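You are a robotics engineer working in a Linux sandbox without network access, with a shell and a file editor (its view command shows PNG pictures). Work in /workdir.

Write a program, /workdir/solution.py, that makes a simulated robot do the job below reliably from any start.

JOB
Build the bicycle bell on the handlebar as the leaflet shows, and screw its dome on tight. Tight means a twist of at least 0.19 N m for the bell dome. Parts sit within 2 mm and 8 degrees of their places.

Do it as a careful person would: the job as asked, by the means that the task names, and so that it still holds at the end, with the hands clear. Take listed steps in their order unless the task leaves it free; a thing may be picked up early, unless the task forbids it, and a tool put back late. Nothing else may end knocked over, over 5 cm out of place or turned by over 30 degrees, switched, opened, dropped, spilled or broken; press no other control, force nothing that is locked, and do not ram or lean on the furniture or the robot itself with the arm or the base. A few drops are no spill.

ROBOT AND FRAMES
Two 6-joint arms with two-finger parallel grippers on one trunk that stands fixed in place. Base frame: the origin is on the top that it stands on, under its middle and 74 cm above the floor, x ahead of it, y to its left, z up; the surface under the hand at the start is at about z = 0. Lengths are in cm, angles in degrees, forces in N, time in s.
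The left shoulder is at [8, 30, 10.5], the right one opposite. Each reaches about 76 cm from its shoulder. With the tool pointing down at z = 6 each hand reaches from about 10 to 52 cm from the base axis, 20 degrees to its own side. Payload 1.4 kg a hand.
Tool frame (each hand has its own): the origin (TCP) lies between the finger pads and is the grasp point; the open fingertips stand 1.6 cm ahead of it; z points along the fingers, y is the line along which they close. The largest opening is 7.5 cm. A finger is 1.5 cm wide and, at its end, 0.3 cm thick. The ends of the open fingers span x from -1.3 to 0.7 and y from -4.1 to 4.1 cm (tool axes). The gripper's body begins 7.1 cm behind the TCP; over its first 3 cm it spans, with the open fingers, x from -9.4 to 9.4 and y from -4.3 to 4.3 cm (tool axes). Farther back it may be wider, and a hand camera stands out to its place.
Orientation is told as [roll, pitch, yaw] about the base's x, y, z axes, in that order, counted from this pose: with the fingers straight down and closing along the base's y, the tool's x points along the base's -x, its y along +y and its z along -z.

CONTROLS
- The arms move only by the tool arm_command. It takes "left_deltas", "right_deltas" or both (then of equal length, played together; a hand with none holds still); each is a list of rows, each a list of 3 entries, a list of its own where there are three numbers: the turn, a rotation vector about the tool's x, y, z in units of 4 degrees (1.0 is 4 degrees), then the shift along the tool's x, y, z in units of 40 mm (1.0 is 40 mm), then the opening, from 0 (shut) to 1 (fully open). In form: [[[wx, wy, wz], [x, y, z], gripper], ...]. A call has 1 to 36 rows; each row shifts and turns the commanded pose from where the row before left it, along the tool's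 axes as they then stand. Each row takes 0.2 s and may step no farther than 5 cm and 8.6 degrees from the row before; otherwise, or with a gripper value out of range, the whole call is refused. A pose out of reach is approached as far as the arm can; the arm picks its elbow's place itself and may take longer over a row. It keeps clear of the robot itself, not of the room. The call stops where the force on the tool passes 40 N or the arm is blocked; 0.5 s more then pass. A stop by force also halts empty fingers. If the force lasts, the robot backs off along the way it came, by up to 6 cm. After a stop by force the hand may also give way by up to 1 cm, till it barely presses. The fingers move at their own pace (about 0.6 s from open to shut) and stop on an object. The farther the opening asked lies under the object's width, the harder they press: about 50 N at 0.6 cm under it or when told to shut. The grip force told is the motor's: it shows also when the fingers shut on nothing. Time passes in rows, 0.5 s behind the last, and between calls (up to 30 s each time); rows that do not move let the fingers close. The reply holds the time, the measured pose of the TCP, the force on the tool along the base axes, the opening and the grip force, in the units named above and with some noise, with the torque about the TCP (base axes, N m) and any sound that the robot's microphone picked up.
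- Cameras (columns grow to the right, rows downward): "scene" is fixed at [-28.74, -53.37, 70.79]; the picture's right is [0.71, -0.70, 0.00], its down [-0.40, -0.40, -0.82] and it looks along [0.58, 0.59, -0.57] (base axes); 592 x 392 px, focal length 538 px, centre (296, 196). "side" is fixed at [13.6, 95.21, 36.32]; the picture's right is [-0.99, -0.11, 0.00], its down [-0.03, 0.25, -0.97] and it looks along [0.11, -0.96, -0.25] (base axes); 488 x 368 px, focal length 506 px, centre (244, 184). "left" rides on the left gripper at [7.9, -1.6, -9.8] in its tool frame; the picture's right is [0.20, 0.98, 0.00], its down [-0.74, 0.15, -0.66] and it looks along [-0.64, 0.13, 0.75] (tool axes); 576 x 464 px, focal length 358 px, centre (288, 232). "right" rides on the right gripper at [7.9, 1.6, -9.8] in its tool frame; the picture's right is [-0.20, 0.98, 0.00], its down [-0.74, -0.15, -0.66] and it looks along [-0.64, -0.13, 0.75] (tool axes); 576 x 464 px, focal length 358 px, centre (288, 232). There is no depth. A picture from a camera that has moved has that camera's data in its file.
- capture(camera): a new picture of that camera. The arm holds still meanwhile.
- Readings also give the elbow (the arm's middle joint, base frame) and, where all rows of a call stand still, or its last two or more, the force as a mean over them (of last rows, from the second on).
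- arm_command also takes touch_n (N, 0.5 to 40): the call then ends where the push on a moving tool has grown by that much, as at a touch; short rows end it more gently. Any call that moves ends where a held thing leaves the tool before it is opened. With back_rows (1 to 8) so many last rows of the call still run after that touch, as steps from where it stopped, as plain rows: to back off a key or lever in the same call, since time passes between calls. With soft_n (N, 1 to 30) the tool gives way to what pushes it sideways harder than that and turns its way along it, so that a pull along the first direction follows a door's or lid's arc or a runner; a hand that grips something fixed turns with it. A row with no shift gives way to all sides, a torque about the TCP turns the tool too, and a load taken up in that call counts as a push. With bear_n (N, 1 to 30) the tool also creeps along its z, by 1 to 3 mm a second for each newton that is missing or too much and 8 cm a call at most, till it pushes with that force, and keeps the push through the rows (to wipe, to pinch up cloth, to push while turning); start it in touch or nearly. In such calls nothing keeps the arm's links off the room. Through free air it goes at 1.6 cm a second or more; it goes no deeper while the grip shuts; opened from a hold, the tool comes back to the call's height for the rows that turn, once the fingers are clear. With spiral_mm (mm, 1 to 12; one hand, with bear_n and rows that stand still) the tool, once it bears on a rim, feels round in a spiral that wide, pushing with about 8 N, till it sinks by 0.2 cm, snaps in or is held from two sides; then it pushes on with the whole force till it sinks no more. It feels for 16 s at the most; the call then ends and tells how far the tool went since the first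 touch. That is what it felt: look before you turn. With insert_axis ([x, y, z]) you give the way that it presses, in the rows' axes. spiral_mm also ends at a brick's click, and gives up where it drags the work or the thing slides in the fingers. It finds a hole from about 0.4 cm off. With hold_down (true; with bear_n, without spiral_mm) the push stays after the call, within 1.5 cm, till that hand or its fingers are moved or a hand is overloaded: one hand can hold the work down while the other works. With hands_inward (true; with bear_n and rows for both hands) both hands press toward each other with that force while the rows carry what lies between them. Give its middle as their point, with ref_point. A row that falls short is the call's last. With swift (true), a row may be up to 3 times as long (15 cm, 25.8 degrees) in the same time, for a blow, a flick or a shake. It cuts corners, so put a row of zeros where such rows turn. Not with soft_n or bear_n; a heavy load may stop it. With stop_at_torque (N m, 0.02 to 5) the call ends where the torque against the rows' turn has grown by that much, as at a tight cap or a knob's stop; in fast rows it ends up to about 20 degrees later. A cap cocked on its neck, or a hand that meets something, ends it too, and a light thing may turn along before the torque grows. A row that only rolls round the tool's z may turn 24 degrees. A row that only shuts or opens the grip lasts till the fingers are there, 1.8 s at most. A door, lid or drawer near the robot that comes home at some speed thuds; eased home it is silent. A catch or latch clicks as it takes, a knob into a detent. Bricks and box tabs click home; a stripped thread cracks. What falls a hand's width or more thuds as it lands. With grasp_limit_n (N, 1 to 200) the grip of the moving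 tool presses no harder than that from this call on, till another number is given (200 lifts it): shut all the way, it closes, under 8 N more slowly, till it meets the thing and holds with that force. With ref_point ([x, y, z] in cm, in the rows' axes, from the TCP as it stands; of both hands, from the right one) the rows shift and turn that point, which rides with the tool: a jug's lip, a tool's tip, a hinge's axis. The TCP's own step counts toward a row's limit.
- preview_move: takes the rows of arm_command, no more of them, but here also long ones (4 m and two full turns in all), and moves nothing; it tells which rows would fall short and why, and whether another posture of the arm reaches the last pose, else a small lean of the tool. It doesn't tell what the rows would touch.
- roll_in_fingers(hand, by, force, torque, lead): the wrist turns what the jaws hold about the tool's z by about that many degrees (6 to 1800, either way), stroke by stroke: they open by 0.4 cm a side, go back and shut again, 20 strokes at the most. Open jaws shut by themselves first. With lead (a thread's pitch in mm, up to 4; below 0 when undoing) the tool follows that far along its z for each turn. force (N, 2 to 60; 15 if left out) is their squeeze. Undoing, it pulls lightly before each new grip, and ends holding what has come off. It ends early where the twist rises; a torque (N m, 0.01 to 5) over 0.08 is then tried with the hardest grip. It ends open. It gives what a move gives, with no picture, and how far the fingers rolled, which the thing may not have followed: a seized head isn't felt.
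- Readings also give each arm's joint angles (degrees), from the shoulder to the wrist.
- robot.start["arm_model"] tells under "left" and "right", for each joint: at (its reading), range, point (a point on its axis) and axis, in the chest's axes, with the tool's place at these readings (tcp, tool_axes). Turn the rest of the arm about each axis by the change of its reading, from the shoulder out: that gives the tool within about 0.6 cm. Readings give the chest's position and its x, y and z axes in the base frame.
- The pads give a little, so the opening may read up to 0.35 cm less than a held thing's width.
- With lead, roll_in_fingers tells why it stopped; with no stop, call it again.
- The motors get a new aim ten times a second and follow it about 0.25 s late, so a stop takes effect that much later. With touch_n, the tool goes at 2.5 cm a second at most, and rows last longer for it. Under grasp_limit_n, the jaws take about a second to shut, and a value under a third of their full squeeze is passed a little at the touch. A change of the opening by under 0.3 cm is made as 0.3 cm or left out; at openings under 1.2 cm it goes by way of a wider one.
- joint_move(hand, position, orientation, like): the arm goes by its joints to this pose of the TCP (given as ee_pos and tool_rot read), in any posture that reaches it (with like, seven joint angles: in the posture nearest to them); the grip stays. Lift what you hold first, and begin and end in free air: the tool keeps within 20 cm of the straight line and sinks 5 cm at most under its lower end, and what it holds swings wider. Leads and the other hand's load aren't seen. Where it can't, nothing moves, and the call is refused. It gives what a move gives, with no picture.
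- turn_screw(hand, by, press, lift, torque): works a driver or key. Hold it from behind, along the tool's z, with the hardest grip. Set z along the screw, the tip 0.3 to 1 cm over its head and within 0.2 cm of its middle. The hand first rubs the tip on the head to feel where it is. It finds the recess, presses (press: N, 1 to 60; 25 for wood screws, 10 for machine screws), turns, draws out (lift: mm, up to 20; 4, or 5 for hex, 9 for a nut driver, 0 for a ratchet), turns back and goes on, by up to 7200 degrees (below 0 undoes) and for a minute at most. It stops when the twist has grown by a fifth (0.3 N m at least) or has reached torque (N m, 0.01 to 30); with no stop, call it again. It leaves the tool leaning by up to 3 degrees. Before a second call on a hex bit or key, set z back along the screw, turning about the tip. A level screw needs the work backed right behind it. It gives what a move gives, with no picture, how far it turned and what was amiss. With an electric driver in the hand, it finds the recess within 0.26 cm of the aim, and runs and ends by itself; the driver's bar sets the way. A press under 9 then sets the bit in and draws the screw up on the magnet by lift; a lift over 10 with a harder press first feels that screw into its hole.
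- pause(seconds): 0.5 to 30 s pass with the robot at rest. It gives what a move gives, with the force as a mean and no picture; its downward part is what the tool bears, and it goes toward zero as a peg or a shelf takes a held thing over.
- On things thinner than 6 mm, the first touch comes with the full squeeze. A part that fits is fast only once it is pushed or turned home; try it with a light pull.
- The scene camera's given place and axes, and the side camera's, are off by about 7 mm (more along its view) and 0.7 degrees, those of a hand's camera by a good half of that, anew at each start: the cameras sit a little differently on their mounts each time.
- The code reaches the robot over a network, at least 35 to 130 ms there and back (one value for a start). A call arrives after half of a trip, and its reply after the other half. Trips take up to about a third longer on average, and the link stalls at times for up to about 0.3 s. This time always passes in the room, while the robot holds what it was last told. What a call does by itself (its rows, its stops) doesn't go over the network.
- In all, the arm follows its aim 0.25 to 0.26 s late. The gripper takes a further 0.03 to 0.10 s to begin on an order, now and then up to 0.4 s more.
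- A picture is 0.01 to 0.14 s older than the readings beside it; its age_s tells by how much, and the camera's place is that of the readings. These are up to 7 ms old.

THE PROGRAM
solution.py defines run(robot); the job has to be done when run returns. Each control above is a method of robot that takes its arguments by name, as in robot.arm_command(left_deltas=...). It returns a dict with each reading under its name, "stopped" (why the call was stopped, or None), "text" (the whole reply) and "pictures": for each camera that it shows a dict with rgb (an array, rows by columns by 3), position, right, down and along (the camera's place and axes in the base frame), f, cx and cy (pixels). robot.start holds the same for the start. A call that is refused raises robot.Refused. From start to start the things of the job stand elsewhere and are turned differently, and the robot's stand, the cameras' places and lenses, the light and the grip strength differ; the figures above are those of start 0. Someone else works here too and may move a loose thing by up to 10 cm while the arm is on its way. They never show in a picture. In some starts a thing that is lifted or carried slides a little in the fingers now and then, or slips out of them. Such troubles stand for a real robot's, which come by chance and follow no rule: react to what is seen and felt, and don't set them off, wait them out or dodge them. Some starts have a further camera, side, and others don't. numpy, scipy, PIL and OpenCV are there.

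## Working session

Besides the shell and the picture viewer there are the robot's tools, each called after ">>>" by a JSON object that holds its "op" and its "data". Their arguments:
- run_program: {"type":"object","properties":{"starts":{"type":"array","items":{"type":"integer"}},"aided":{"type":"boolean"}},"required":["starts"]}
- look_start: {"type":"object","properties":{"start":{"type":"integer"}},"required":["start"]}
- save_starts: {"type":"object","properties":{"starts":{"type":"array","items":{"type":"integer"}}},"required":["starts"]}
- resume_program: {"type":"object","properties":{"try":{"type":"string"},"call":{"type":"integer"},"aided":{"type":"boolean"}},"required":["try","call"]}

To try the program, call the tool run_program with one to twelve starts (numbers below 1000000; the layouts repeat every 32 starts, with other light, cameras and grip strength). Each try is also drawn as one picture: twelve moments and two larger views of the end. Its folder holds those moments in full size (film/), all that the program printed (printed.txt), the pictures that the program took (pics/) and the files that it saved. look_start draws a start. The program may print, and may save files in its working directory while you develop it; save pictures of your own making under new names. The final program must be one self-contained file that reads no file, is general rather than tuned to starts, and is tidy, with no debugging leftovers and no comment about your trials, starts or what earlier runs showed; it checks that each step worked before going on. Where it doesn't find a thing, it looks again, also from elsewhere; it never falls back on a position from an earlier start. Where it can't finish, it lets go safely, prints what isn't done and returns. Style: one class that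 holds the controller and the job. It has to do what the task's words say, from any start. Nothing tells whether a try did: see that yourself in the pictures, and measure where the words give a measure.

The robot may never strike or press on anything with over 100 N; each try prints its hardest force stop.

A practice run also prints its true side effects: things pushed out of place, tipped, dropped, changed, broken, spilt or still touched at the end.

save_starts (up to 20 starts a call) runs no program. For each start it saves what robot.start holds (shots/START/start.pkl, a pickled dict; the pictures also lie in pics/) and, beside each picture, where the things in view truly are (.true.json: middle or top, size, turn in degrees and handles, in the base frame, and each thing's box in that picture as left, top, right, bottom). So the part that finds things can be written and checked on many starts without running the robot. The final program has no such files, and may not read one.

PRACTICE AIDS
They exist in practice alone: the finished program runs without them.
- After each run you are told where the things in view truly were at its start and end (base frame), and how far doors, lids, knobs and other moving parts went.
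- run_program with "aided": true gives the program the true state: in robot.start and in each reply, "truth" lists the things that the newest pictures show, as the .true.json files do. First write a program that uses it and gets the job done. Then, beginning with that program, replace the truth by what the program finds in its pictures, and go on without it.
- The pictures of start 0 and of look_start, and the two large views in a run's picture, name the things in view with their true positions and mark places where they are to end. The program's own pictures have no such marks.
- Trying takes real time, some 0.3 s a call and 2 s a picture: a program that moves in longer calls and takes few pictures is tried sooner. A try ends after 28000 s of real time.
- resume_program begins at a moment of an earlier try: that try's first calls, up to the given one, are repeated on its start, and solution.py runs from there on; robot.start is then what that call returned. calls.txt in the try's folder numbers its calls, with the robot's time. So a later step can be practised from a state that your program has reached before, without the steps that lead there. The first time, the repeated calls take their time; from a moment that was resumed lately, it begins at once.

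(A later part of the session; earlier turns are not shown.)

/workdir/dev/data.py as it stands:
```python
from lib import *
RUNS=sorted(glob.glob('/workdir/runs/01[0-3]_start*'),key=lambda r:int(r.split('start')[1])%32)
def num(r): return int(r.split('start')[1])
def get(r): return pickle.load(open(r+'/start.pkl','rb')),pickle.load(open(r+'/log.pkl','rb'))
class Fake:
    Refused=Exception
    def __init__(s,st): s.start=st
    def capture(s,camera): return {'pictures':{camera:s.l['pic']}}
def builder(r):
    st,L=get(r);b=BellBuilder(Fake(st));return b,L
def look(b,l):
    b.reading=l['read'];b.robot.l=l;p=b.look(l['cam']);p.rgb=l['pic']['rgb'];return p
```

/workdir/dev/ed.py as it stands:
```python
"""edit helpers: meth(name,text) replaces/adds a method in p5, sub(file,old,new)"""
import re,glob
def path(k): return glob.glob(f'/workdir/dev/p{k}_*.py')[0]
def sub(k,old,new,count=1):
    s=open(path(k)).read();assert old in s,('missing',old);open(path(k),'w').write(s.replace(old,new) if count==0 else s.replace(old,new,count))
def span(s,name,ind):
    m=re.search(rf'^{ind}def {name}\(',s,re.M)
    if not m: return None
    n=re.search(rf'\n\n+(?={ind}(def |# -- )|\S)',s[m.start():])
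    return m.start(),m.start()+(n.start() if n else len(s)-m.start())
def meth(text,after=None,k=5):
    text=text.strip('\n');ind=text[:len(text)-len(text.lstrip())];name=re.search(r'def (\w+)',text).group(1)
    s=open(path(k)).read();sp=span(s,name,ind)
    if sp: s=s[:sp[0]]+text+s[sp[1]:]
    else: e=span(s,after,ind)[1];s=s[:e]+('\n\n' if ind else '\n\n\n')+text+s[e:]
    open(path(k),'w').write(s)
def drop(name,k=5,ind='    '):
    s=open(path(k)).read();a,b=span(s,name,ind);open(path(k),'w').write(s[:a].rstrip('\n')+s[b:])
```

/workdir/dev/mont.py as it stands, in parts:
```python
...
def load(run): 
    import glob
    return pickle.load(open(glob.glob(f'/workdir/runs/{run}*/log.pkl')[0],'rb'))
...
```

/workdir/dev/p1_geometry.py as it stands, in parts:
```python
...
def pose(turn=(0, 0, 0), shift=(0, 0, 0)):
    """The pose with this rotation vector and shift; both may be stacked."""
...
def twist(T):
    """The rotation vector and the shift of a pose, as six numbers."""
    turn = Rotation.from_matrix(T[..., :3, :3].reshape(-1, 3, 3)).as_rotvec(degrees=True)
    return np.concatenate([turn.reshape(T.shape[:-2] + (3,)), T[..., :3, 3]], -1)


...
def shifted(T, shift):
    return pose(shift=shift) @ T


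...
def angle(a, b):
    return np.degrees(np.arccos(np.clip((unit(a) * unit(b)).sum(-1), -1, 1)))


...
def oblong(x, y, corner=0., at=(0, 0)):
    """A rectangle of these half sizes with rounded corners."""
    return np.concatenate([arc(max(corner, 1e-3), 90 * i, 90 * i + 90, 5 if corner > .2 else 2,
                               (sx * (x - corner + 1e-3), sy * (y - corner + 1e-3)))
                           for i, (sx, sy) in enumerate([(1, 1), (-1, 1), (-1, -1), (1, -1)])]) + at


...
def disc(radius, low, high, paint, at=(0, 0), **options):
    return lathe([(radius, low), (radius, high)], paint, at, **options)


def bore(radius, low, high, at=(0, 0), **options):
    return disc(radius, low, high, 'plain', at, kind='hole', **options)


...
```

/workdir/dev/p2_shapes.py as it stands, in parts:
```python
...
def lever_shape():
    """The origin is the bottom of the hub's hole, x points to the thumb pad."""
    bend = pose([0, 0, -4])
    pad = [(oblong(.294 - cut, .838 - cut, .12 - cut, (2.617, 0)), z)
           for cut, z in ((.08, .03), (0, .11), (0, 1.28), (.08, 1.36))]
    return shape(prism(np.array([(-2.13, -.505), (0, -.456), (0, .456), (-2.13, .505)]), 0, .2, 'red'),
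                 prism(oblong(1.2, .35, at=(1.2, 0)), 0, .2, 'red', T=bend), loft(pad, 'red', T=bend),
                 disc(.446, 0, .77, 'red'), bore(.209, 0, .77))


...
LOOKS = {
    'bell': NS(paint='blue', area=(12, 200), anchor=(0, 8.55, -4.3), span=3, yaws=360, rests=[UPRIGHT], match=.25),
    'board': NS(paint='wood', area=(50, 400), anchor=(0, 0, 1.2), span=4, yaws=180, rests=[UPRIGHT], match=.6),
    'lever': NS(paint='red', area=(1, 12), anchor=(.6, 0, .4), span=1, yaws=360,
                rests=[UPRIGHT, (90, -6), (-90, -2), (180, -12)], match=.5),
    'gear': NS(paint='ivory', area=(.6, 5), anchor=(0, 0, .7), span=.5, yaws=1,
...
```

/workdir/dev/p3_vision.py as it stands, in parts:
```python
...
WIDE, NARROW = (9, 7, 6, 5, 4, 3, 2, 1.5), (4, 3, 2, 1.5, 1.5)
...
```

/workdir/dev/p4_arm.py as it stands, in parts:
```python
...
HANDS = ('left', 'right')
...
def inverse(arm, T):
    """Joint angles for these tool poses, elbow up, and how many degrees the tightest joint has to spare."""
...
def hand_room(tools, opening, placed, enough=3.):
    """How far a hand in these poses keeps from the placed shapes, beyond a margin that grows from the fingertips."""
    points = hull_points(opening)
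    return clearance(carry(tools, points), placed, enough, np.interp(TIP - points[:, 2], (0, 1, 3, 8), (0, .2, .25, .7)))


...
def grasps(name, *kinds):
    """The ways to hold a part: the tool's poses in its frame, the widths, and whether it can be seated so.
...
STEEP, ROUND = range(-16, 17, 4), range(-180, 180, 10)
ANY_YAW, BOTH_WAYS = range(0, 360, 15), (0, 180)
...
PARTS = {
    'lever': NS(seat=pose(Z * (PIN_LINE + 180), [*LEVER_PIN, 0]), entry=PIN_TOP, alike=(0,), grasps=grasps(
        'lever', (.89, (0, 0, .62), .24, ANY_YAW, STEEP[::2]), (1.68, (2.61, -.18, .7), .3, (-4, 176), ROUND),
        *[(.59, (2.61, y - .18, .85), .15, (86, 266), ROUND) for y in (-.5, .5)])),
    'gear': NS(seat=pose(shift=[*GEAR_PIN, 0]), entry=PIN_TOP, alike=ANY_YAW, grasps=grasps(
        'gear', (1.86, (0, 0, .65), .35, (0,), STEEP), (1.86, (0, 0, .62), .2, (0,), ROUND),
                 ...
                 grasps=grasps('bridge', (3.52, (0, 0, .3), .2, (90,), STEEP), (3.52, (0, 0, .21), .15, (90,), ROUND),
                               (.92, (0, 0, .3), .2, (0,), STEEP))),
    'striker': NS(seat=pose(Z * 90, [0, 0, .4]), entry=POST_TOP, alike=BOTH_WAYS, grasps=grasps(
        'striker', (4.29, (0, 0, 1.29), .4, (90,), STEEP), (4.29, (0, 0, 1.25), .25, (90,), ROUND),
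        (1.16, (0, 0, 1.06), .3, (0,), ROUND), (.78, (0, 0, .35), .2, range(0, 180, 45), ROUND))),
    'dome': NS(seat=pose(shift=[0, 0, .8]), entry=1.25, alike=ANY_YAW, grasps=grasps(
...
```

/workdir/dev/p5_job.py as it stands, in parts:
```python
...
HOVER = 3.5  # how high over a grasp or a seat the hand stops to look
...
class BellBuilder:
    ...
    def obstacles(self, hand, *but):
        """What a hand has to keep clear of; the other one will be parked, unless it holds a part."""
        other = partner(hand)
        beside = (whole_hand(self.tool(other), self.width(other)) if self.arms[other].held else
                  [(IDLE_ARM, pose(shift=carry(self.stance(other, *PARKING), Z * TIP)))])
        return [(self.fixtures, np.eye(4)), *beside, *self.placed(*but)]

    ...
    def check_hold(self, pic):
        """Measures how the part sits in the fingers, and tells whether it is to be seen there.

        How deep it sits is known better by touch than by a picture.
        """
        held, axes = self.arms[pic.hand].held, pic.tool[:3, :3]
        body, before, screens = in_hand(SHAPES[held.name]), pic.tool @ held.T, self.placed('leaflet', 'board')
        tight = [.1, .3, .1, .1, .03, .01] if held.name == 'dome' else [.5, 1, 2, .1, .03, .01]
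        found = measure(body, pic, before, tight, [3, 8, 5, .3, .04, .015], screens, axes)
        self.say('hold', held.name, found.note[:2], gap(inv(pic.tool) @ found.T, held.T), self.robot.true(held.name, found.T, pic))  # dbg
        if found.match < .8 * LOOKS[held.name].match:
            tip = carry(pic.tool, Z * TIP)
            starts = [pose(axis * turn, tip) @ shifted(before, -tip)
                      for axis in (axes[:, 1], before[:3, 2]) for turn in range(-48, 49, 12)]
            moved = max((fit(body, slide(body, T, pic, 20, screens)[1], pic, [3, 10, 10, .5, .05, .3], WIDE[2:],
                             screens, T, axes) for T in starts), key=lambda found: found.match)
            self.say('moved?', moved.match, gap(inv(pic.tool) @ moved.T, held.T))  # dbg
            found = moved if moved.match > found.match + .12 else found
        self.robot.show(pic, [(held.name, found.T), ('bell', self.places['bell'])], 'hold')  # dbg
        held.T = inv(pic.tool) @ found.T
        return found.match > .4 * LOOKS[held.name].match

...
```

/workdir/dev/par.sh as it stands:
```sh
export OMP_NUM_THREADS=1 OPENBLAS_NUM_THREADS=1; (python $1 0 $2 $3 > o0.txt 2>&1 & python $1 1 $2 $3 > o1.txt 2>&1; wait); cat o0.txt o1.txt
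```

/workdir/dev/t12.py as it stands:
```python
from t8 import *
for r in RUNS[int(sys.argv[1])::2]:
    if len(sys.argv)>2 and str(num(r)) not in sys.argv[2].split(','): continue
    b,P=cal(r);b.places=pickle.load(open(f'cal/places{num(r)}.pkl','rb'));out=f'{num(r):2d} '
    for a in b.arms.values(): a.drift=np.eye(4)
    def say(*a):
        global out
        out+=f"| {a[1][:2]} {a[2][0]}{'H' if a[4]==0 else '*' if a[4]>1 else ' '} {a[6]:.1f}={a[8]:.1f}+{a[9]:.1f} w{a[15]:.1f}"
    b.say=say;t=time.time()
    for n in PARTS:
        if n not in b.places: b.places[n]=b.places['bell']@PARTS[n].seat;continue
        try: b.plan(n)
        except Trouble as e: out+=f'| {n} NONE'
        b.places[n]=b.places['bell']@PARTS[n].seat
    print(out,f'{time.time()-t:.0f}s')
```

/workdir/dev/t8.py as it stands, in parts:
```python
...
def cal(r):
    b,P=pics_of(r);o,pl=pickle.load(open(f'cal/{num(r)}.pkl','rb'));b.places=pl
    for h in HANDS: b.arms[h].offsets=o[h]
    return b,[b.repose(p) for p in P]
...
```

View /tmp/a.png

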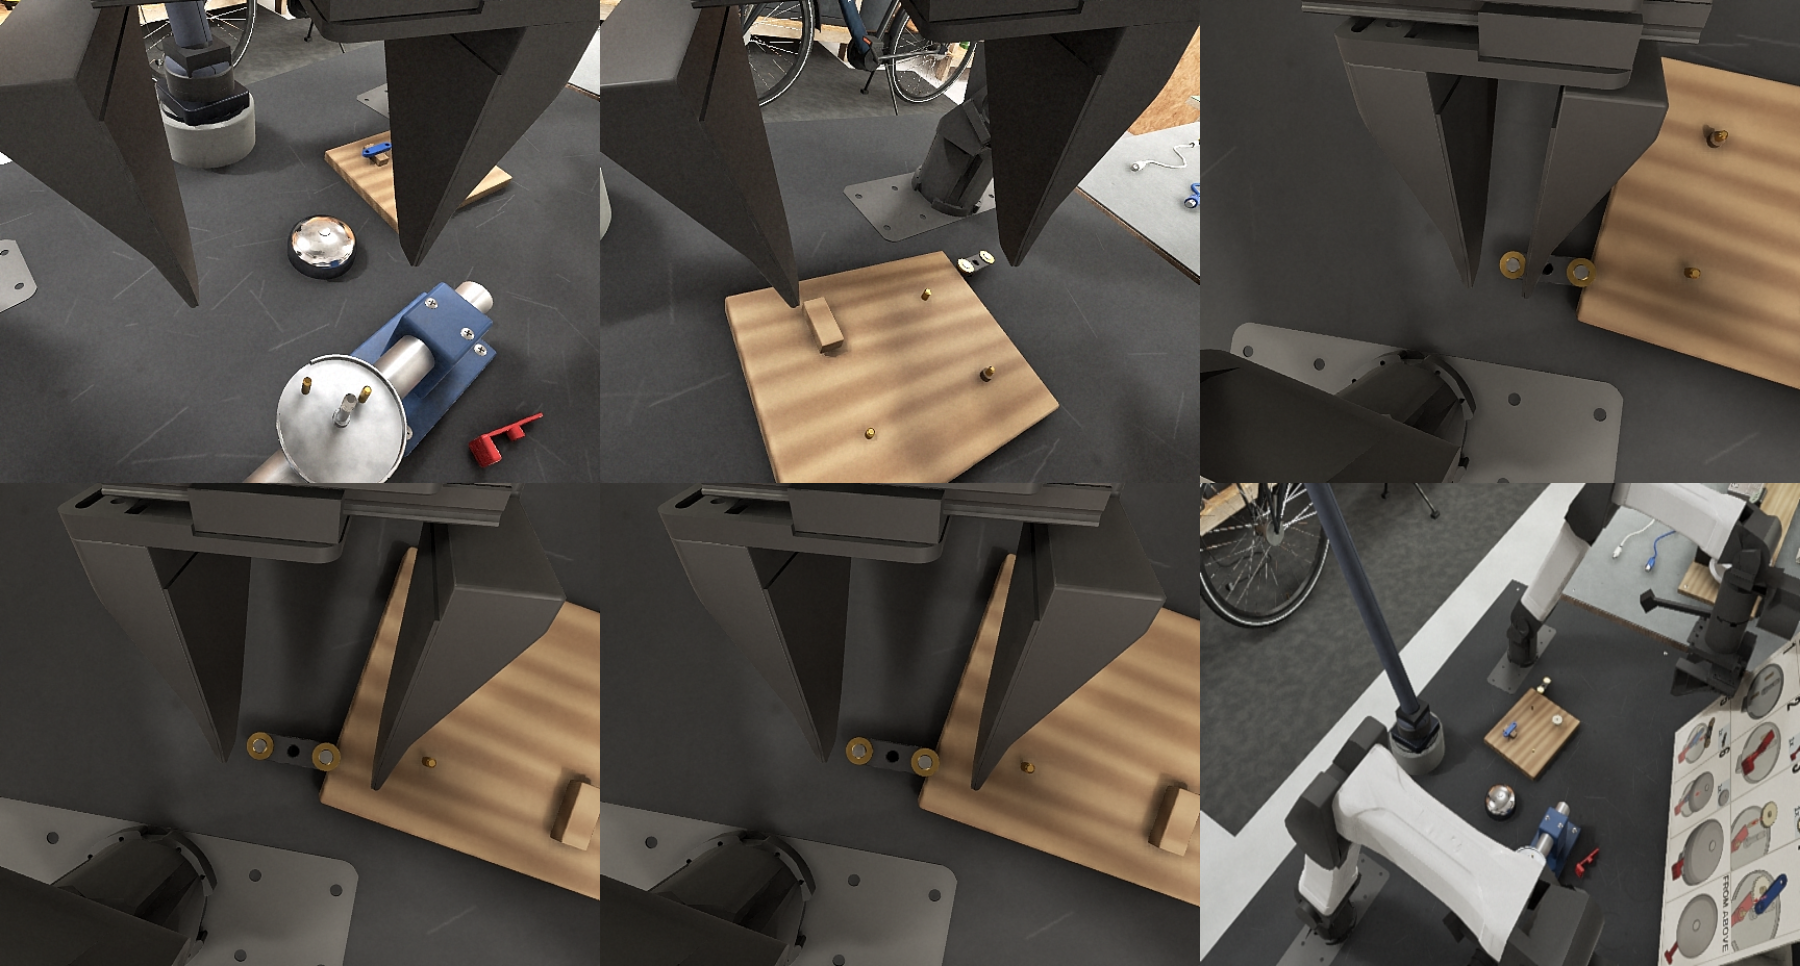

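```bash
cd /workdir/dev; mkdir -p bak032 && cp p[0-9]_*.py bak032/; cat > /tmp/e.py <<'EOF'
from ed import *
sub(2,"""(oblong(.294 - cut, .838 - cut, .12 - cut, (2.617, 0)), z)
           for cut, z in ((.08, .03), (0, .11), (0, 1.28), (.08, 1.36))]""","""(oblong(.294 - cut, .838 - cut, .13 - cut, (2.58, 0)), z)
           for cut, z in ((.07, .07), (0, .14), (0, 1.3), (.07, 1.37))]""")
sub(2,"[(-2.13, -.505), (0, -.456), (0, .456), (-2.13, .505)]","[(-2.16, -.5), (0, -.44), (0, .44), (-2.16, .5)]")
sub(2,"disc(.446, 0, .77, 'red'), bore(.209, 0, .77))","disc(.43, 0, .75, 'red'), bore(.213, 0, .75))")
sub(4,"(1.68, (2.61, -.18, .7), .3","(1.68, (2.57, -.18, .7), .3")
sub(4,"(.59, (2.61, y - .18, .85)","(.59, (2.57, y - .18, .85)")
sub(4,"""                               (.92, (0, 0, .3), .2, (0,), STEEP))),""","""                               (.92, (0, 0, .3), .2, (0,), STEEP), (.92, (1.1, 0, .21), .15, BOTH_WAYS, ROUND))),""")
sub(4,"""        (1.16, (0, 0, 1.06), .3, (0,), ROUND), ""","""        (1.16, (0, 0, 1.06), .3, (0,), ROUND), (1.25, (1.52, 0, 1.2), .3, (-25, 0, 25, 155, 180, 205), ROUND),
        """)
sub(5,"""        if found.match < .8 * LOOKS[held.name].match:
            tip""","""        if found.match < .6 * LOOKS[held.name].match:
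            tip""")
sub(5,"[3, 10, 10, .5, .05, .3], WIDE[2:]","[3, 10, 10, .5, .05, .04], WIDE[2:]")
EOF
./py /tmp/e.py; cat t8.py | head -30; sh par.sh t12.py
```

```text
from data import *
M=pickle.load(open('mounts.pkl','rb'))
def pics_of(r):
    b,L=builder(r)
    for h in HANDS: b.arms[h].mount=M[r][0][h]
    P=[]
    for l in L:
        p=look(b,l);p.tag=l['tag'];P.append(p)
    return b,P
def cal(r):
    b,P=pics_of(r);o,pl=pickle.load(open(f'cal/{num(r)}.pkl','rb'));b.places=pl
    for h in HANDS: b.arms[h].offsets=o[h]
    return b,[b.repose(p) for p in P]
if __name__=='__main__':
  for r in RUNS[int(sys.argv[1])::2]:
    b,P=pics_of(r);t=time.time()
    for p in P:
        if p.tag=='survey':
            for n in('bell','board'): b.sight(n,p)
    t1=time.time();b.calibrate();t2=time.time()
    res=np.array([gap(b.places['bell'],b.correction(s.hand,s.q)@s.T) for s in b.sightings if s.name=='bell'])
    b.places['leaflet']=T=find_leaflet([picture(b.robot.start['pictures']['scene'])]+[b.repose(p) for i,p in enumerate(P) if i%7 in(0,2,3,4)],b.places['bell'])
    tr=truth(num(r));G=pose([0,0,tr['leaflet']['yaw']+90],tr['leaflet']['centre'][:2]+[0])@pose(shift=[-9.65,0,0])
    print(num(r),f'{t1-t:.0f} {t2-t1:.0f}s',len(res),np.sqrt((res**2).mean(0)),'bell',twist(b.places['bell'])[2:5].round(1),'board',(b.places['board'][:2,3]-tr['board']['centre'][:2]).round(1) if 'board' in b.places and 'board' in tr else None,'leaf',twist(inv(G)@T)[2:5].round(1),twist(inv(b.places['bell'])@G)[2:5].round(0))
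    pickle.dump(({h:b.arms[h].offsets for h in HANDS},b.places),open(f'cal/{num(r)}.pkl','wb'))
32 | le r  0.6=0.1+0.5 w0.9| ge l  0.5=0.2+0.4 w1.9| br r  0.7=0.1+0.6 w3.5| st lH 5.2=0.1+0.1 w0.8| do r  0.3=0.1+0.2 w5.8 5s
33 | le l* 1.7=0.1+0.1 w0.6| ge l  0.5=0.2+0.3 w1.9| br l  1.4=0.5+0.9 w3.5| st l  0.5=0.1+0.4 w4.3| do r  0.4=0.1+0.2 w5.8 6s
35 | le r  0.5=0.1+0.4 w0.9| ge r  0.8=0.4+0.4 w1.9| br r  1.2=0.7+0.6 w3.5| st l* 1.5=0.1+0.1 w1.2| do r  0.3=0.1+0.2 w5.8 5s
37 | le l  0.9=0.4+0.5 w0.9| ge r  0.5=0.2+0.3 w1.9| br r  0.9=0.2+0.7 w3.5| st r  0.3=0.1+0.2 w4.3| do r  0.3=0.1+0.2 w5.8 2s
39 | le l  0.8=0.2+0.6 w0.9| ge l  0.6=0.2+0.4 w1.9| br r  0.9=0.4+0.6 w3.5| st l* 2.4=1.0+0.1 w1.2| do r  0.3=0.1+0.2 w5.8 4s
41 | le lH 5.3=0.2+0.2 w0.6| ge l  0.7=0.2+0.5 w1.9| br r  1.2=0.7+0.6 w3.5| st l* 32.3=29.1+1.4 w4.3| do r  0.3=0.1+0.2 w5.8 8s
43 | le l  0.6=0.2+0.4 w0.9| ge l  0.4=0.1+0.3 w1.9| br l  1.7=0.8+0.9 w3.5| st l  0.6=0.2+0.4 w4.3| do r  0.4=0.1+0.3 w5.8 2s
13 | le l  0.5=0.2+0.4 w0.9| br l  1.1=0.5+0.6 w3.5| st l  0.4=0.2+0.2 w4.3| do l* 3.4=1.0+1.0 w5.8 1s
47 | le l* 1.8=0.1+0.1 w0.6| ge r  1.5=0.7+0.8 w1.9| br r  1.3=0.8+0.6 w3.5| st r  0.5=0.2+0.3 w4.3| do r  0.3=0.1+0.2 w5.8 6s
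49 | le r  0.5=0.1+0.4 w0.9| ge l  1.0=0.4+0.6 w1.9| br r  2.0=1.3+0.7 w3.5| st r* 2.1=0.4+0.4 w1.2| do r  0.3=0.1+0.2 w5.8 4s
51 | le l  1.1=0.2+0.9 w0.9| br l  1.1=0.5+0.6 w3.5| st lH 5.2=0.1+0.1 w0.8| do l  0.3=0.1+0.2 w5.8 4s
53 | le l  0.6=0.1+0.4 w0.9| ge l  0.4=0.2+0.3 w1.9| br l  1.0=0.1+0.9 w3.5| st l  1.0=0.3+0.7 w4.3| do l* 2.6=0.7+0.5 w5.8 3s
55 | le rH 5.2=0.1+0.1 w0.6| ge r  0.4=0.2+0.3 w1.9| br r  0.7=0.1+0.6 w3.5| st r  0.5=0.2+0.3 w4.3| do r  0.4=0.2+0.2 w5.8 7s
57 | le r  0.6=0.2+0.5 w0.9| ge r  0.6=0.2+0.3 w1.9| br r  1.5=0.9+0.6 w3.5| st l* 1.5=0.1+0.1 w4.3| do r  0.3=0.1+0.2 w5.8 5s
59 | le r  0.6=0.1+0.5 w0.9| ge r  0.5=0.2+0.3 w1.9| br r  0.7=0.2+0.6 w3.5| st l  1.0=0.4+0.6 w4.3| do r  0.3=0.1+0.2 w5.8 2s
61 | le r  1.5=0.9+0.6 w0.9| ge r  1.0=0.6+0.4 w1.9| br r  0.8=0.2+0.6 w3.5| st l* 1.5=0.1+0.1 w1.2| do r  0.9=0.7+0.2 w5.8 5s
63 | le l  0.8=0.2+0.6 w0.9| ge l  0.6=0.2+0.4 w1.9| br r  2.1=1.3+0.7 w3.5| st r  0.4=0.1+0.3 w4.3| do r  0.7=0.5+0.2 w5.8 2s
 0 | le r  0.6=0.2+0.5 w0.9| ge l  0.5=0.1+0.4 w1.9| br r  0.7=0.1+0.6 w3.5| st rH 5.2=0.1+0.1 w0.8| do r  0.3=0.1+0.2 w5.8 5s
34 | le r  0.5=0.1+0.4 w0.9| ge l  0.5=0.2+0.4 w1.9| br r  1.2=0.2+1.0 w3.5| st r  0.4=0.1+0.3 w4.3| do r  0.3=0.1+0.2 w5.8 2s
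36 | le l  0.9=0.2+0.7 w0.9| ge l  0.5=0.1+0.4 w1.9| br r  1.4=0.8+0.6 w3.5| st l  0.8=0.3+0.6 w4.3| do r  0.4=0.1+0.2 w5.8 2s
38 | le r  0.6=0.1+0.4 w0.9| ge l* 1.6=0.1+0.1 w1.9| br r  0.8=0.2+0.6 w3.5| st r  0.6=0.3+0.3 w4.3| do r  0.4=0.2+0.2 w5.8 2s
40 | le r  0.5=0.2+0.4 w0.9| ge l  0.5=0.2+0.4 w1.9| br r  1.6=1.0+0.6 w3.5| st l  1.4=0.7+0.7 w4.3| do r  0.3=0.1+0.2 w5.8 2s
42 | le l  0.6=0.2+0.4 w0.9| ge l  0.6=0.2+0.4 w1.9| br l* 3.9=0.4+1.5 w0.9| st l* 1.6=0.1+0.1 w1.2| do r  0.3=0.1+0.2 w5.8 6s
44 | le r  0.8=0.3+0.5 w0.9| ge l  0.6=0.2+0.4 w1.9| br r  1.2=0.6+0.6 w3.5| st l  0.9=0.3+0.6 w4.3| do r  0.3=0.1+0.2 w5.8 2s
46 | le r  0.9=0.4+0.5 w0.9| ge l  0.6=0.2+0.4 w1.9| br l  2.4=1.0+1.4 w3.5| st l* 1.6=0.1+0.1 w1.2| do r  0.3=0.1+0.2 w5.8 4s
48 | le rH 5.2=0.1+0.1 w0.6| ge r  0.7=0.3+0.4 w1.9| br r  0.7=0.2+0.6 w3.5| st l* 1.5=0.1+0.1 w4.3| do r* 4.7=1.4+1.9 w5.8 9s
50 | le l  0.8=0.2+0.6 w0.9| ge l  0.6=0.2+0.4 w1.9| br l  2.9=1.6+1.3 w3.5| st l  1.8=1.2+0.6 w4.3| do r  0.4=0.1+0.3 w5.8 2s
52 | le r  0.6=0.1+0.4 w0.9| ge l  0.5=0.1+0.4 w1.9| br r  1.5=0.9+0.6 w3.5| st r* 4.8=2.0+1.4 w4.3| do r  0.3=0.1+0.3 w5.8 4s
54 | le r  0.5=0.2+0.4 w0.9| ge l  0.5=0.1+0.4 w1.9| br l  1.5=0.2+1.3 w3.5| st l  1.0=0.3+0.6 w4.3| do r  0.3=0.1+0.2 w5.8 2s
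56 | le r  0.6=0.2+0.5 w0.9| ge l  0.7=0.1+0.5 w1.9| br r  1.8=1.1+0.7 w3.5| st r* 1.6=0.2+0.1 w1.2| do r  0.3=0.1+0.2 w5.8 4s
58 | le r  1.8=0.5+1.3 w0.9| ge r  0.5=0.2+0.3 w1.9| br r  0.7=0.1+0.6 w3.5| st r  0.3=0.1+0.2 w4.3| do r  0.3=0.1+0.2 w5.8 2s
60 | le r  0.5=0.2+0.4 w0.9| ge l  0.6=0.2+0.5 w1.9| br l  2.8=1.4+1.3 w3.5| st r  0.4=0.1+0.3 w4.3| do r  0.3=0.1+0.2 w5.8 3s
62 | le l* 1.7=0.1+0.1 w0.6| ge r  0.7=0.3+0.4 w1.9| br r  0.7=0.1+0.6 w3.5| st r  0.3=0.1+0.2 w4.3| do r  0.3=0.1+0.2 w5.8 7s
```

```bash
cd /workdir/dev; cat > /tmp/v.py <<'EOF'
from t8 import *
r=[r for r in RUNS if num(r)==41][0]
b,P=cal(r);b.places=pickle.load(open(f'cal/places41.pkl','rb'))
for n in('lever','gear','bridge'): b.places[n]=b.places['bell']@PARTS[n].seat
name='striker';part=PARTS[name];T=b.places[name];print(twist(T))
for hand in HANDS:
    arm=b.arms[hand];tools=((T@pose(np.outer(part.alike,Z)))[:,None]@part.grasps.tools).reshape(-1,4,4);W=np.tile(part.grasps.widths,2)
    tilt=angle(tools[:,:3,2],-Z);q,sp=inverse(arm,tools);sp2=inverse(arm,shifted(tools,Z*HOVER))[1]
    for i in np.flatnonzero((tilt<62)&(sp>-3)):
        print(hand,W[i],tools[i,:3,3],tools[i,:3,2],round(tilt[i]),round(sp[i]),round(sp2[i]),np.array([hand_room(tools[i],W[i]+1,[o]) for o in b.obstacles(hand,name)[:4]]))
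print(list(b.places),arm.limits)
EOF
./py /tmp/v.py
```

```text
[-2.42  6.17 90.04 13.69 24.5   0.04]
left 4.29 [13.57 24.74  2.51] [ 0.1  -0.09 -0.99] 8 6 4 [-6.07  2.3  -0.07  2.3 ]
left 4.29 [13.49 24.74  2.49] [ 0.17 -0.09 -0.98] 11 10 4 [-6.51  2.3  -0.1   2.3 ]
left 4.29 [13.4  24.74  2.47] [ 0.24 -0.09 -0.97] 15 9 3 [-6.43  2.3  -0.13  2.3 ]
left 4.29 [13.51 24.75  2.61] [ 0.13 -0.09 -0.99] 9 10 4 [-6.43  2.3   0.02  2.3 ]
left 4.29 [13.28 24.74  2.55] [ 0.3  -0.09 -0.95] 18 9 1 [-6.    2.3  -0.05  2.3 ]
left 4.29 [13.06 24.73  2.45] [ 0.46 -0.08 -0.88] 28 11 2 [-6.49  2.3  -0.12  2.3 ]
left 4.29 [12.87 24.72  2.31] [ 0.61 -0.07 -0.79] 38 10 7 [-6.31  2.3  -0.2   2.3 ]
left 4.29 [12.71 24.7   2.15] [ 0.74 -0.06 -0.67] 48 12 12 [-6.61  2.3  -0.46  2.3 ]
left 4.29 [12.57 24.68  1.95] [ 0.84 -0.05 -0.53] 58 15 16 [-5.71  2.3  -0.71  2.3 ]
left 1.16 [13.79 24.56  2.39] [-0.04  0.08 -1.  ] 5 12 8 [-3.19  2.3   0.44  2.3 ]
left 1.16 [13.79 24.79  2.38] [-0.04 -0.1  -0.99] 6 18 9 [-3.3   2.3   0.54  2.3 ]
left 1.16 [13.79 25.01  2.33] [-0.04 -0.27 -0.96] 16 18 10 [-3.17  2.3   0.62  2.3 ]
left 1.16 [13.78 25.22  2.24] [-0.04 -0.43 -0.9 ] 26 17 11 [-3.25  2.3   0.6   2.3 ]
left 1.16 [13.78 25.41  2.12] [-0.03 -0.58 -0.81] 36 18 13 [-3.12  2.3   0.6   2.3 ]
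left 1.16 [13.77 25.57  1.96] [-0.03 -0.71 -0.7 ] 46 20 15 [-3.28  2.3   0.62  2.3 ]
left 1.16 [13.76 25.71  1.78] [-0.02 -0.82 -0.57] 55 22 17 [-3.18  2.3   0.66  2.3 ]
left 1.25 [13.53 25.7   2.3 ] [ 0.17  0.37 -0.91] 24 4 4 [-2.61  2.3   1.1   2.3 ]
left 1.25 [13.81 26.31  2.38] [-0.04 -0.1  -0.99] 6 21 13 [-2.66  2.3   1.8   2.3 ]
left 1.25 [13.79 25.86  2.36] [-0.04  0.25 -0.97] 15 2 2 [-3.15  2.3   1.49  2.3 ]
left 1.25 [13.79 26.09  2.39] [-0.04  0.08 -1.  ] 5 16 7 [-3.24  2.3   1.78  2.3 ]
left 1.25 [13.79 26.31  2.38] [-0.04 -0.1  -0.99] 6 18 9 [-3.18  2.3   2.05  2.3 ]
left 1.25 [13.79 26.54  2.33] [-0.04 -0.27 -0.96] 16 19 10 [-3.15  2.3   2.13  2.3 ]
left 1.25 [13.78 26.74  2.24] [-0.04 -0.43 -0.9 ] 26 19 11 [-3.11  2.3   2.11  2.3 ]
left 1.25 [13.78 26.93  2.11] [-0.03 -0.58 -0.81] 36 20 13 [-3.24  2.3   2.11  2.3 ]
left 1.25 [13.77 27.1   1.96] [-0.03 -0.71 -0.7 ] 46 22 14 [-2.99  2.3   2.13  2.3 ]
left 1.25 [13.76 27.24  1.78] [-0.02 -0.82 -0.57] 55 26 15 [-2.83  2.3   2.16  2.3 ]
left 1.25 [13.76 26.31  2.38] [-0.04 -0.1  -0.99] 6 12 4 [-5.27  2.3   1.46  2.3 ]
left 1.25 [13.76 26.2   2.39] [-0.04 -0.1  -0.99] 6 20 12 [-2.53  2.3   0.76  2.3 ]
left 1.25 [13.78 26.84  2.18] [-0.03 -0.58 -0.81] 36 5 2 [-3.07  2.3   1.59  2.3 ]
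left 1.25 [13.79 26.64  2.29] [-0.04 -0.43 -0.9 ] 26 17 8 [-3.21  2.3   1.31  2.3 ]
left 1.25 [13.79 26.42  2.36] [-0.04 -0.27 -0.96] 16 21 13 [-3.15  2.3   1.08  2.3 ]
left 1.25 [13.79 26.2   2.39] [-0.04 -0.1  -0.99] 6 23 15 [-2.63  2.3   0.84  2.3 ]
left 1.25 [13.79 25.97  2.38] [-0.04  0.08 -1.  ] 5 25 15 [-1.66  2.3   0.68  2.3 ]
left 1.25 [13.79 25.75  2.33] [-0.04  0.25 -0.97] 15 25 15 [-1.48  2.3   0.38  2.3 ]
left 1.25 [13.78 25.54  2.25] [-0.04  0.42 -0.91] 25 24 14 [-1.39  2.3   0.14  2.3 ]
left 1.25 [13.78 25.34  2.13] [-0.03  0.57 -0.82] 35 22 12 [-1.07  2.3  -0.26  2.3 ]
left 1.25 [13.77 25.18  1.97] [-0.03  0.7  -0.71] 45 19 10 [-0.45  2.3  -1.23  2.3 ]
left 1.25 [13.76 25.04  1.79] [-0.02  0.81 -0.58] 55 16 8 [-2.63  2.3  -1.06  2.3 ]
left 1.25 [13.81 26.2   2.39] [-0.04 -0.1  -0.99] 6 24 17 [-3.55  2.3   0.71  2.3 ]
left 0.78 [13.76 24.49  1.79] [-0.04  0.08 -1.  ] 5 12 9 [-3.21  2.3   0.29  2.3 ]
left 0.78 [13.76 24.73  1.78] [-0.04 -0.1  -0.99] 6 18 10 [-3.33  2.3   0.5   2.3 ]
left 0.78 [13.76 24.97  1.72] [-0.04 -0.27 -0.96] 16 17 11 [-3.19  2.3   0.6   2.3 ]
left 0.78 [13.76 25.19  1.63] [-0.04 -0.43 -0.9 ] 26 16 13 [-3.28  2.3   0.6   2.3 ]
left 0.78 [13.75 25.4   1.49] [-0.03 -0.58 -0.81] 36 17 15 [-3.15  2.3   0.62  2.3 ]
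left 4.29 [13.52 24.74  2.5 ] [ 0.24 -0.09 -0.97] 15 20 20 [-4.79  2.3  -0.13  2.3 ]
left 4.29 [13.6  24.74  2.51] [ 0.17 -0.09 -0.98] 11 21 20 [-5.13  2.3  -0.1   2.3 ]
left 4.29 [13.69 24.74  2.52] [ 0.1  -0.09 -0.99] 8 22 20 [-5.43  2.3  -0.07  2.3 ]
left 4.29 [13.77 24.74  2.52] [ 0.03 -0.1  -1.  ] 6 24 19 [-5.17  2.3  -0.04  2.3 ]
left 4.29 [13.86 24.74  2.51] [-0.04 -0.1  -0.99] 6 26 19 [-5.11  2.3  -0.04  2.3 ]
left 4.29 [13.94 24.74  2.5 ] [-0.11 -0.1  -0.99] 8 27 18 [-5.58  2.3  -0.08  2.3 ]
left 4.29 [14.02 24.74  2.49] [-0.18 -0.09 -0.98] 12 27 18 [-5.3   2.3  -0.11  2.3 ]
left 4.29 [14.1  24.74  2.47] [-0.25 -0.09 -0.96] 15 26 17 [-4.95  2.3  -0.13  2.3 ]
left 4.29 [14.18 24.74  2.44] [-0.32 -0.09 -0.94] 19 25 16 [-4.31  2.3  -0.16  2.3 ]
left 4.29 [12.97 24.73  2.38] [ 0.61 -0.07 -0.79] 38 11 5 [-6.61  2.3  -0.17  2.3 ]
left 4.29 [13.17 24.74  2.5 ] [ 0.46 -0.08 -0.88] 28 16 17 [-5.77  2.3  -0.12  2.3 ]
left 4.29 [13.39 24.75  2.58] [ 0.3  -0.09 -0.95] 18 18 19 [-5.66  2.3  -0.06  2.3 ]
left 4.29 [13.62 24.75  2.62] [ 0.13 -0.09 -0.99] 9 22 20 [-5.34  2.3   0.02  2.3 ]
left 4.29 [13.86 24.75  2.62] [-0.04 -0.1  -0.99] 6 26 19 [-5.12  2.3   0.07  2.3 ]
left 4.29 [14.09 24.75  2.58] [-0.21 -0.09 -0.97] 14 26 17 [-5.16  2.3  -0.01  2.3 ]
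left 4.29 [14.31 24.74  2.5 ] [-0.38 -0.09 -0.92] 23 24 14 [-3.5   2.3  -0.08  2.3 ]
left 4.29 [14.52 24.73  2.39] [-0.54 -0.08 -0.84] 33 21 12 [-1.3   2.3  -0.14  2.3 ]
left 4.29 [14.7  24.72  2.24] [-0.67 -0.07 -0.74] 43 17 8 [ 0.01  2.3  -0.33  2.3 ]
left 4.29 [14.85 24.7   2.06] [-0.79 -0.06 -0.61] 53 12 5 [-2.18  2.3  -1.12  2.3 ]
left 1.16 [13.78 25.31  2.19] [-0.03 -0.58 -0.81] 36 15 6 [-3.32  2.3   0.46  2.3 ]
left 1.16 [13.79 25.11  2.29] [-0.04 -0.43 -0.9 ] 26 20 12 [-3.13  2.3   0.38  2.3 ]
left 1.16 [13.79 24.89  2.36] [-0.04 -0.27 -0.96] 16 22 16 [-2.81  2.3   0.33  2.3 ]
left 1.16 [13.79 24.67  2.39] [-0.04 -0.1  -0.99] 6 24 17 [-1.73  2.3   0.23  2.3 ]
left 1.16 [13.79 24.44  2.38] [-0.04  0.08 -1.  ] 5 27 17 [-1.51  2.3   0.03  2.3 ]
left 1.16 [13.79 24.22  2.34] [-0.04  0.25 -0.97] 15 26 16 [-1.34  2.3  -0.13  2.3 ]
left 1.16 [13.78 24.01  2.25] [-0.04  0.42 -0.91] 25 24 14 [-1.3   2.3  -0.29  2.3 ]
left 1.16 [13.78 23.82  2.13] [-0.03  0.57 -0.82] 35 21 12 [-0.36  2.3  -0.6   2.3 ]
left 1.16 [13.77 23.65  1.98] [-0.03  0.7  -0.71] 45 18 9 [-0.44  2.3  -1.23  2.3 ]
left 1.16 [13.77 23.51  1.8 ] [-0.02  0.81 -0.58] 55 14 6 [-2.63  2.3  -1.06  2.3 ]
left 1.25 [14.05 23.75  2.47] [-0.25 -0.53 -0.81] 36 2 2 [-1.37  2.3  -0.3   2.3 ]
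left 1.25 [13.78 23.17  2.68] [-0.04 -0.1  -0.99] 6 24 17 [-1.3   2.3  -0.13  2.3 ]
left 1.25 [13.29 22.12  2.09] [ 0.34  0.73 -0.59] 54 17 9 [-4.12  2.3  -0.88  2.3 ]
left 1.25 [13.79 23.99  2.33] [-0.03 -0.71 -0.7 ] 46 3 2 [-3.31  2.3  -0.16  2.3 ]
left 1.25 [13.79 23.81  2.47] [-0.03 -0.58 -0.81] 36 18 10 [-3.15  2.3  -0.12  2.3 ]
left 1.25 [13.8  23.61  2.58] [-0.04 -0.43 -0.9 ] 26 21 16 [-2.94  2.3  -0.12  2.3 ]
left 1.25 [13.8  23.39  2.65] [-0.04 -0.27 -0.96] 16 23 18 [-2.02  2.3  -0.13  2.3 ]
left 1.25 [13.8  23.17  2.68] [-0.04 -0.1  -0.99] 6 26 19 [-1.53  2.3  -0.15  2.3 ]
left 1.25 [13.8  22.94  2.67] [-0.04  0.08 -1.  ] 5 27 18 [-1.34  2.3  -0.22  2.3 ]
left 1.25 [13.8  22.72  2.62] [-0.04  0.25 -0.97] 15 25 16 [-1.42  2.3  -0.3   2.3 ]
left 1.25 [13.8  22.51  2.54] [-0.04  0.42 -0.91] 25 23 14 [-0.78  2.3  -0.29  2.3 ]
left 1.25 [13.79 22.32  2.41] [-0.03  0.57 -0.82] 35 20 11 [ 0.57  2.3  -0.41  2.3 ]
left 1.25 [13.79 22.15  2.26] [-0.03  0.7  -0.71] 45 16 8 [-0.16  2.3  -1.25  2.3 ]
left 1.25 [13.78 22.01  2.08] [-0.02  0.81 -0.58] 55 12 4 [-2.34  2.3  -0.93  2.3 ]
left 1.25 [13.54 23.75  2.49] [ 0.18 -0.53 -0.83] 34 16 16 [-5.38  2.3  -0.27  2.3 ]
left 1.25 [13.83 23.17  2.68] [-0.04 -0.1  -0.99] 6 27 20 [-4.78  2.3  -0.07  2.3 ]
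left 1.25 [14.27 22.12  2.05] [-0.39  0.73 -0.56] 56 8 1 [-2.83  2.3  -1.21  1.3 ]
left 1.25 [13.83 23.28  2.67] [-0.04 -0.1  -0.99] 6 22 13 [-1.37  2.3  -0.13  2.3 ]
left 1.25 [13.8  23.06  2.68] [-0.04  0.08 -1.  ] 5 3 3 [-2.85  2.3  -0.22  2.3 ]
left 1.25 [13.8  23.29  2.67] [-0.04 -0.1  -0.99] 6 18 9 [-3.22  2.3  -0.15  2.3 ]
left 1.25 [13.8  23.51  2.61] [-0.04 -0.27 -0.96] 16 18 10 [-3.08  2.3  -0.12  2.3 ]
left 1.25 [13.8  23.72  2.53] [-0.04 -0.43 -0.9 ] 26 16 10 [-3.15  2.3  -0.12  2.3 ]
left 1.25 [13.79 23.91  2.4 ] [-0.03 -0.58 -0.81] 36 16 12 [-3.32  2.3  -0.11  2.3 ]
left 1.25 [13.78 24.07  2.25] [-0.03 -0.71 -0.7 ] 46 17 14 [-3.26  2.3  -0.17  2.3 ]
left 1.25 [13.78 24.21  2.07] [-0.02 -0.82 -0.57] 55 19 17 [-3.27  2.3  -0.27  2.3 ]
left 0.78 [13.76 24.85  1.75] [-0.04 -0.27 -0.96] 16 20 17 [-2.81  2.3   0.02  2.3 ]
left 0.78 [13.76 24.61  1.79] [-0.04 -0.1  -0.99] 6 23 19 [-1.71  2.3  -0.12  2.3 ]
left 0.78 [13.76 24.37  1.78] [-0.04  0.08 -1.  ] 5 26 19 [-1.54  2.3  -0.37  2.3 ]
left 0.78 [13.76 24.13  1.73] [-0.04  0.25 -0.97] 15 27 18 [-1.39  2.3  -0.62  2.3 ]
left 0.78 [13.76 23.9   1.64] [-0.04  0.42 -0.91] 25 26 16 [-1.29  2.3  -0.79  2.3 ]
right 1.16 [13.77 23.58  1.9 ] [-0.02  0.81 -0.58] 55 71 74 [-1.48  2.05 -0.82  2.3 ]
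right 1.16 [13.78 23.74  2.06] [-0.03  0.7  -0.71] 45 78 71 [-0.84 -0.03 -0.28  2.3 ]
right 1.16 [13.78 23.92  2.2 ] [-0.03  0.57 -0.82] 35 58 51 [-2.33 -1.48  0.19  2.3 ]
right 1.16 [13.79 24.12  2.3 ] [-0.04  0.42 -0.91] 25 35 25 [-3.05 -2.82  0.28  2.3 ]
right 1.25 [13.53 25.7   2.3 ] [ 0.17  0.37 -0.91] 24 25 -90 [-2.61 -2.53  1.1   2.3 ]
right 1.25 [13.77 25.11  1.89] [-0.02  0.81 -0.58] 55 76 78 [-1.48  0.58 -0.83  2.3 ]
right 1.25 [13.78 25.26  2.06] [-0.03  0.7  -0.71] 45 76 69 [-1.94 -1.42 -0.29  2.3 ]
right 1.25 [13.78 25.44  2.19] [-0.03  0.57 -0.82] 35 55 48 [-2.94 -1.94  1.    2.3 ]
right 1.25 [13.79 25.65  2.3 ] [-0.04  0.42 -0.91] 25 28 -90 [-2.97 -3.39  1.23  2.3 ]
right 1.25 [13.32 22.18  2.19] [ 0.34  0.73 -0.59] 54 69 71 [-0.96  2.3  -0.46  2.3 ]
right 1.25 [13.78 22.08  2.18] [-0.02  0.81 -0.58] 55 67 70 [-1.19  2.3  -0.46  2.3 ]
right 1.25 [13.79 22.24  2.35] [-0.03  0.7  -0.71] 45 79 72 [ 0.39  1.36 -0.35  2.3 ]
right 1.25 [13.79 22.42  2.48] [-0.03  0.57 -0.82] 35 60 53 [-1.35 -0.65 -0.31  2.3 ]
right 1.25 [13.8  22.62  2.59] [-0.04  0.42 -0.91] 25 38 30 [-2.63 -1.48 -0.3   2.3 ]
right 1.25 [14.24 22.18  2.15] [-0.39  0.73 -0.56] 56 51 51 [-1.66  1.23 -0.46  2.3 ]
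['board', 'bell', 'leaflet', 'lever', 'dome', 'gear', 'striker', 'bridge'] [[-148.  173.]
 [ -88.  118.]
 [   2.  175.]
 [ -88.   88.]
 [   2.  178.]
 [-118.  118.]]
```

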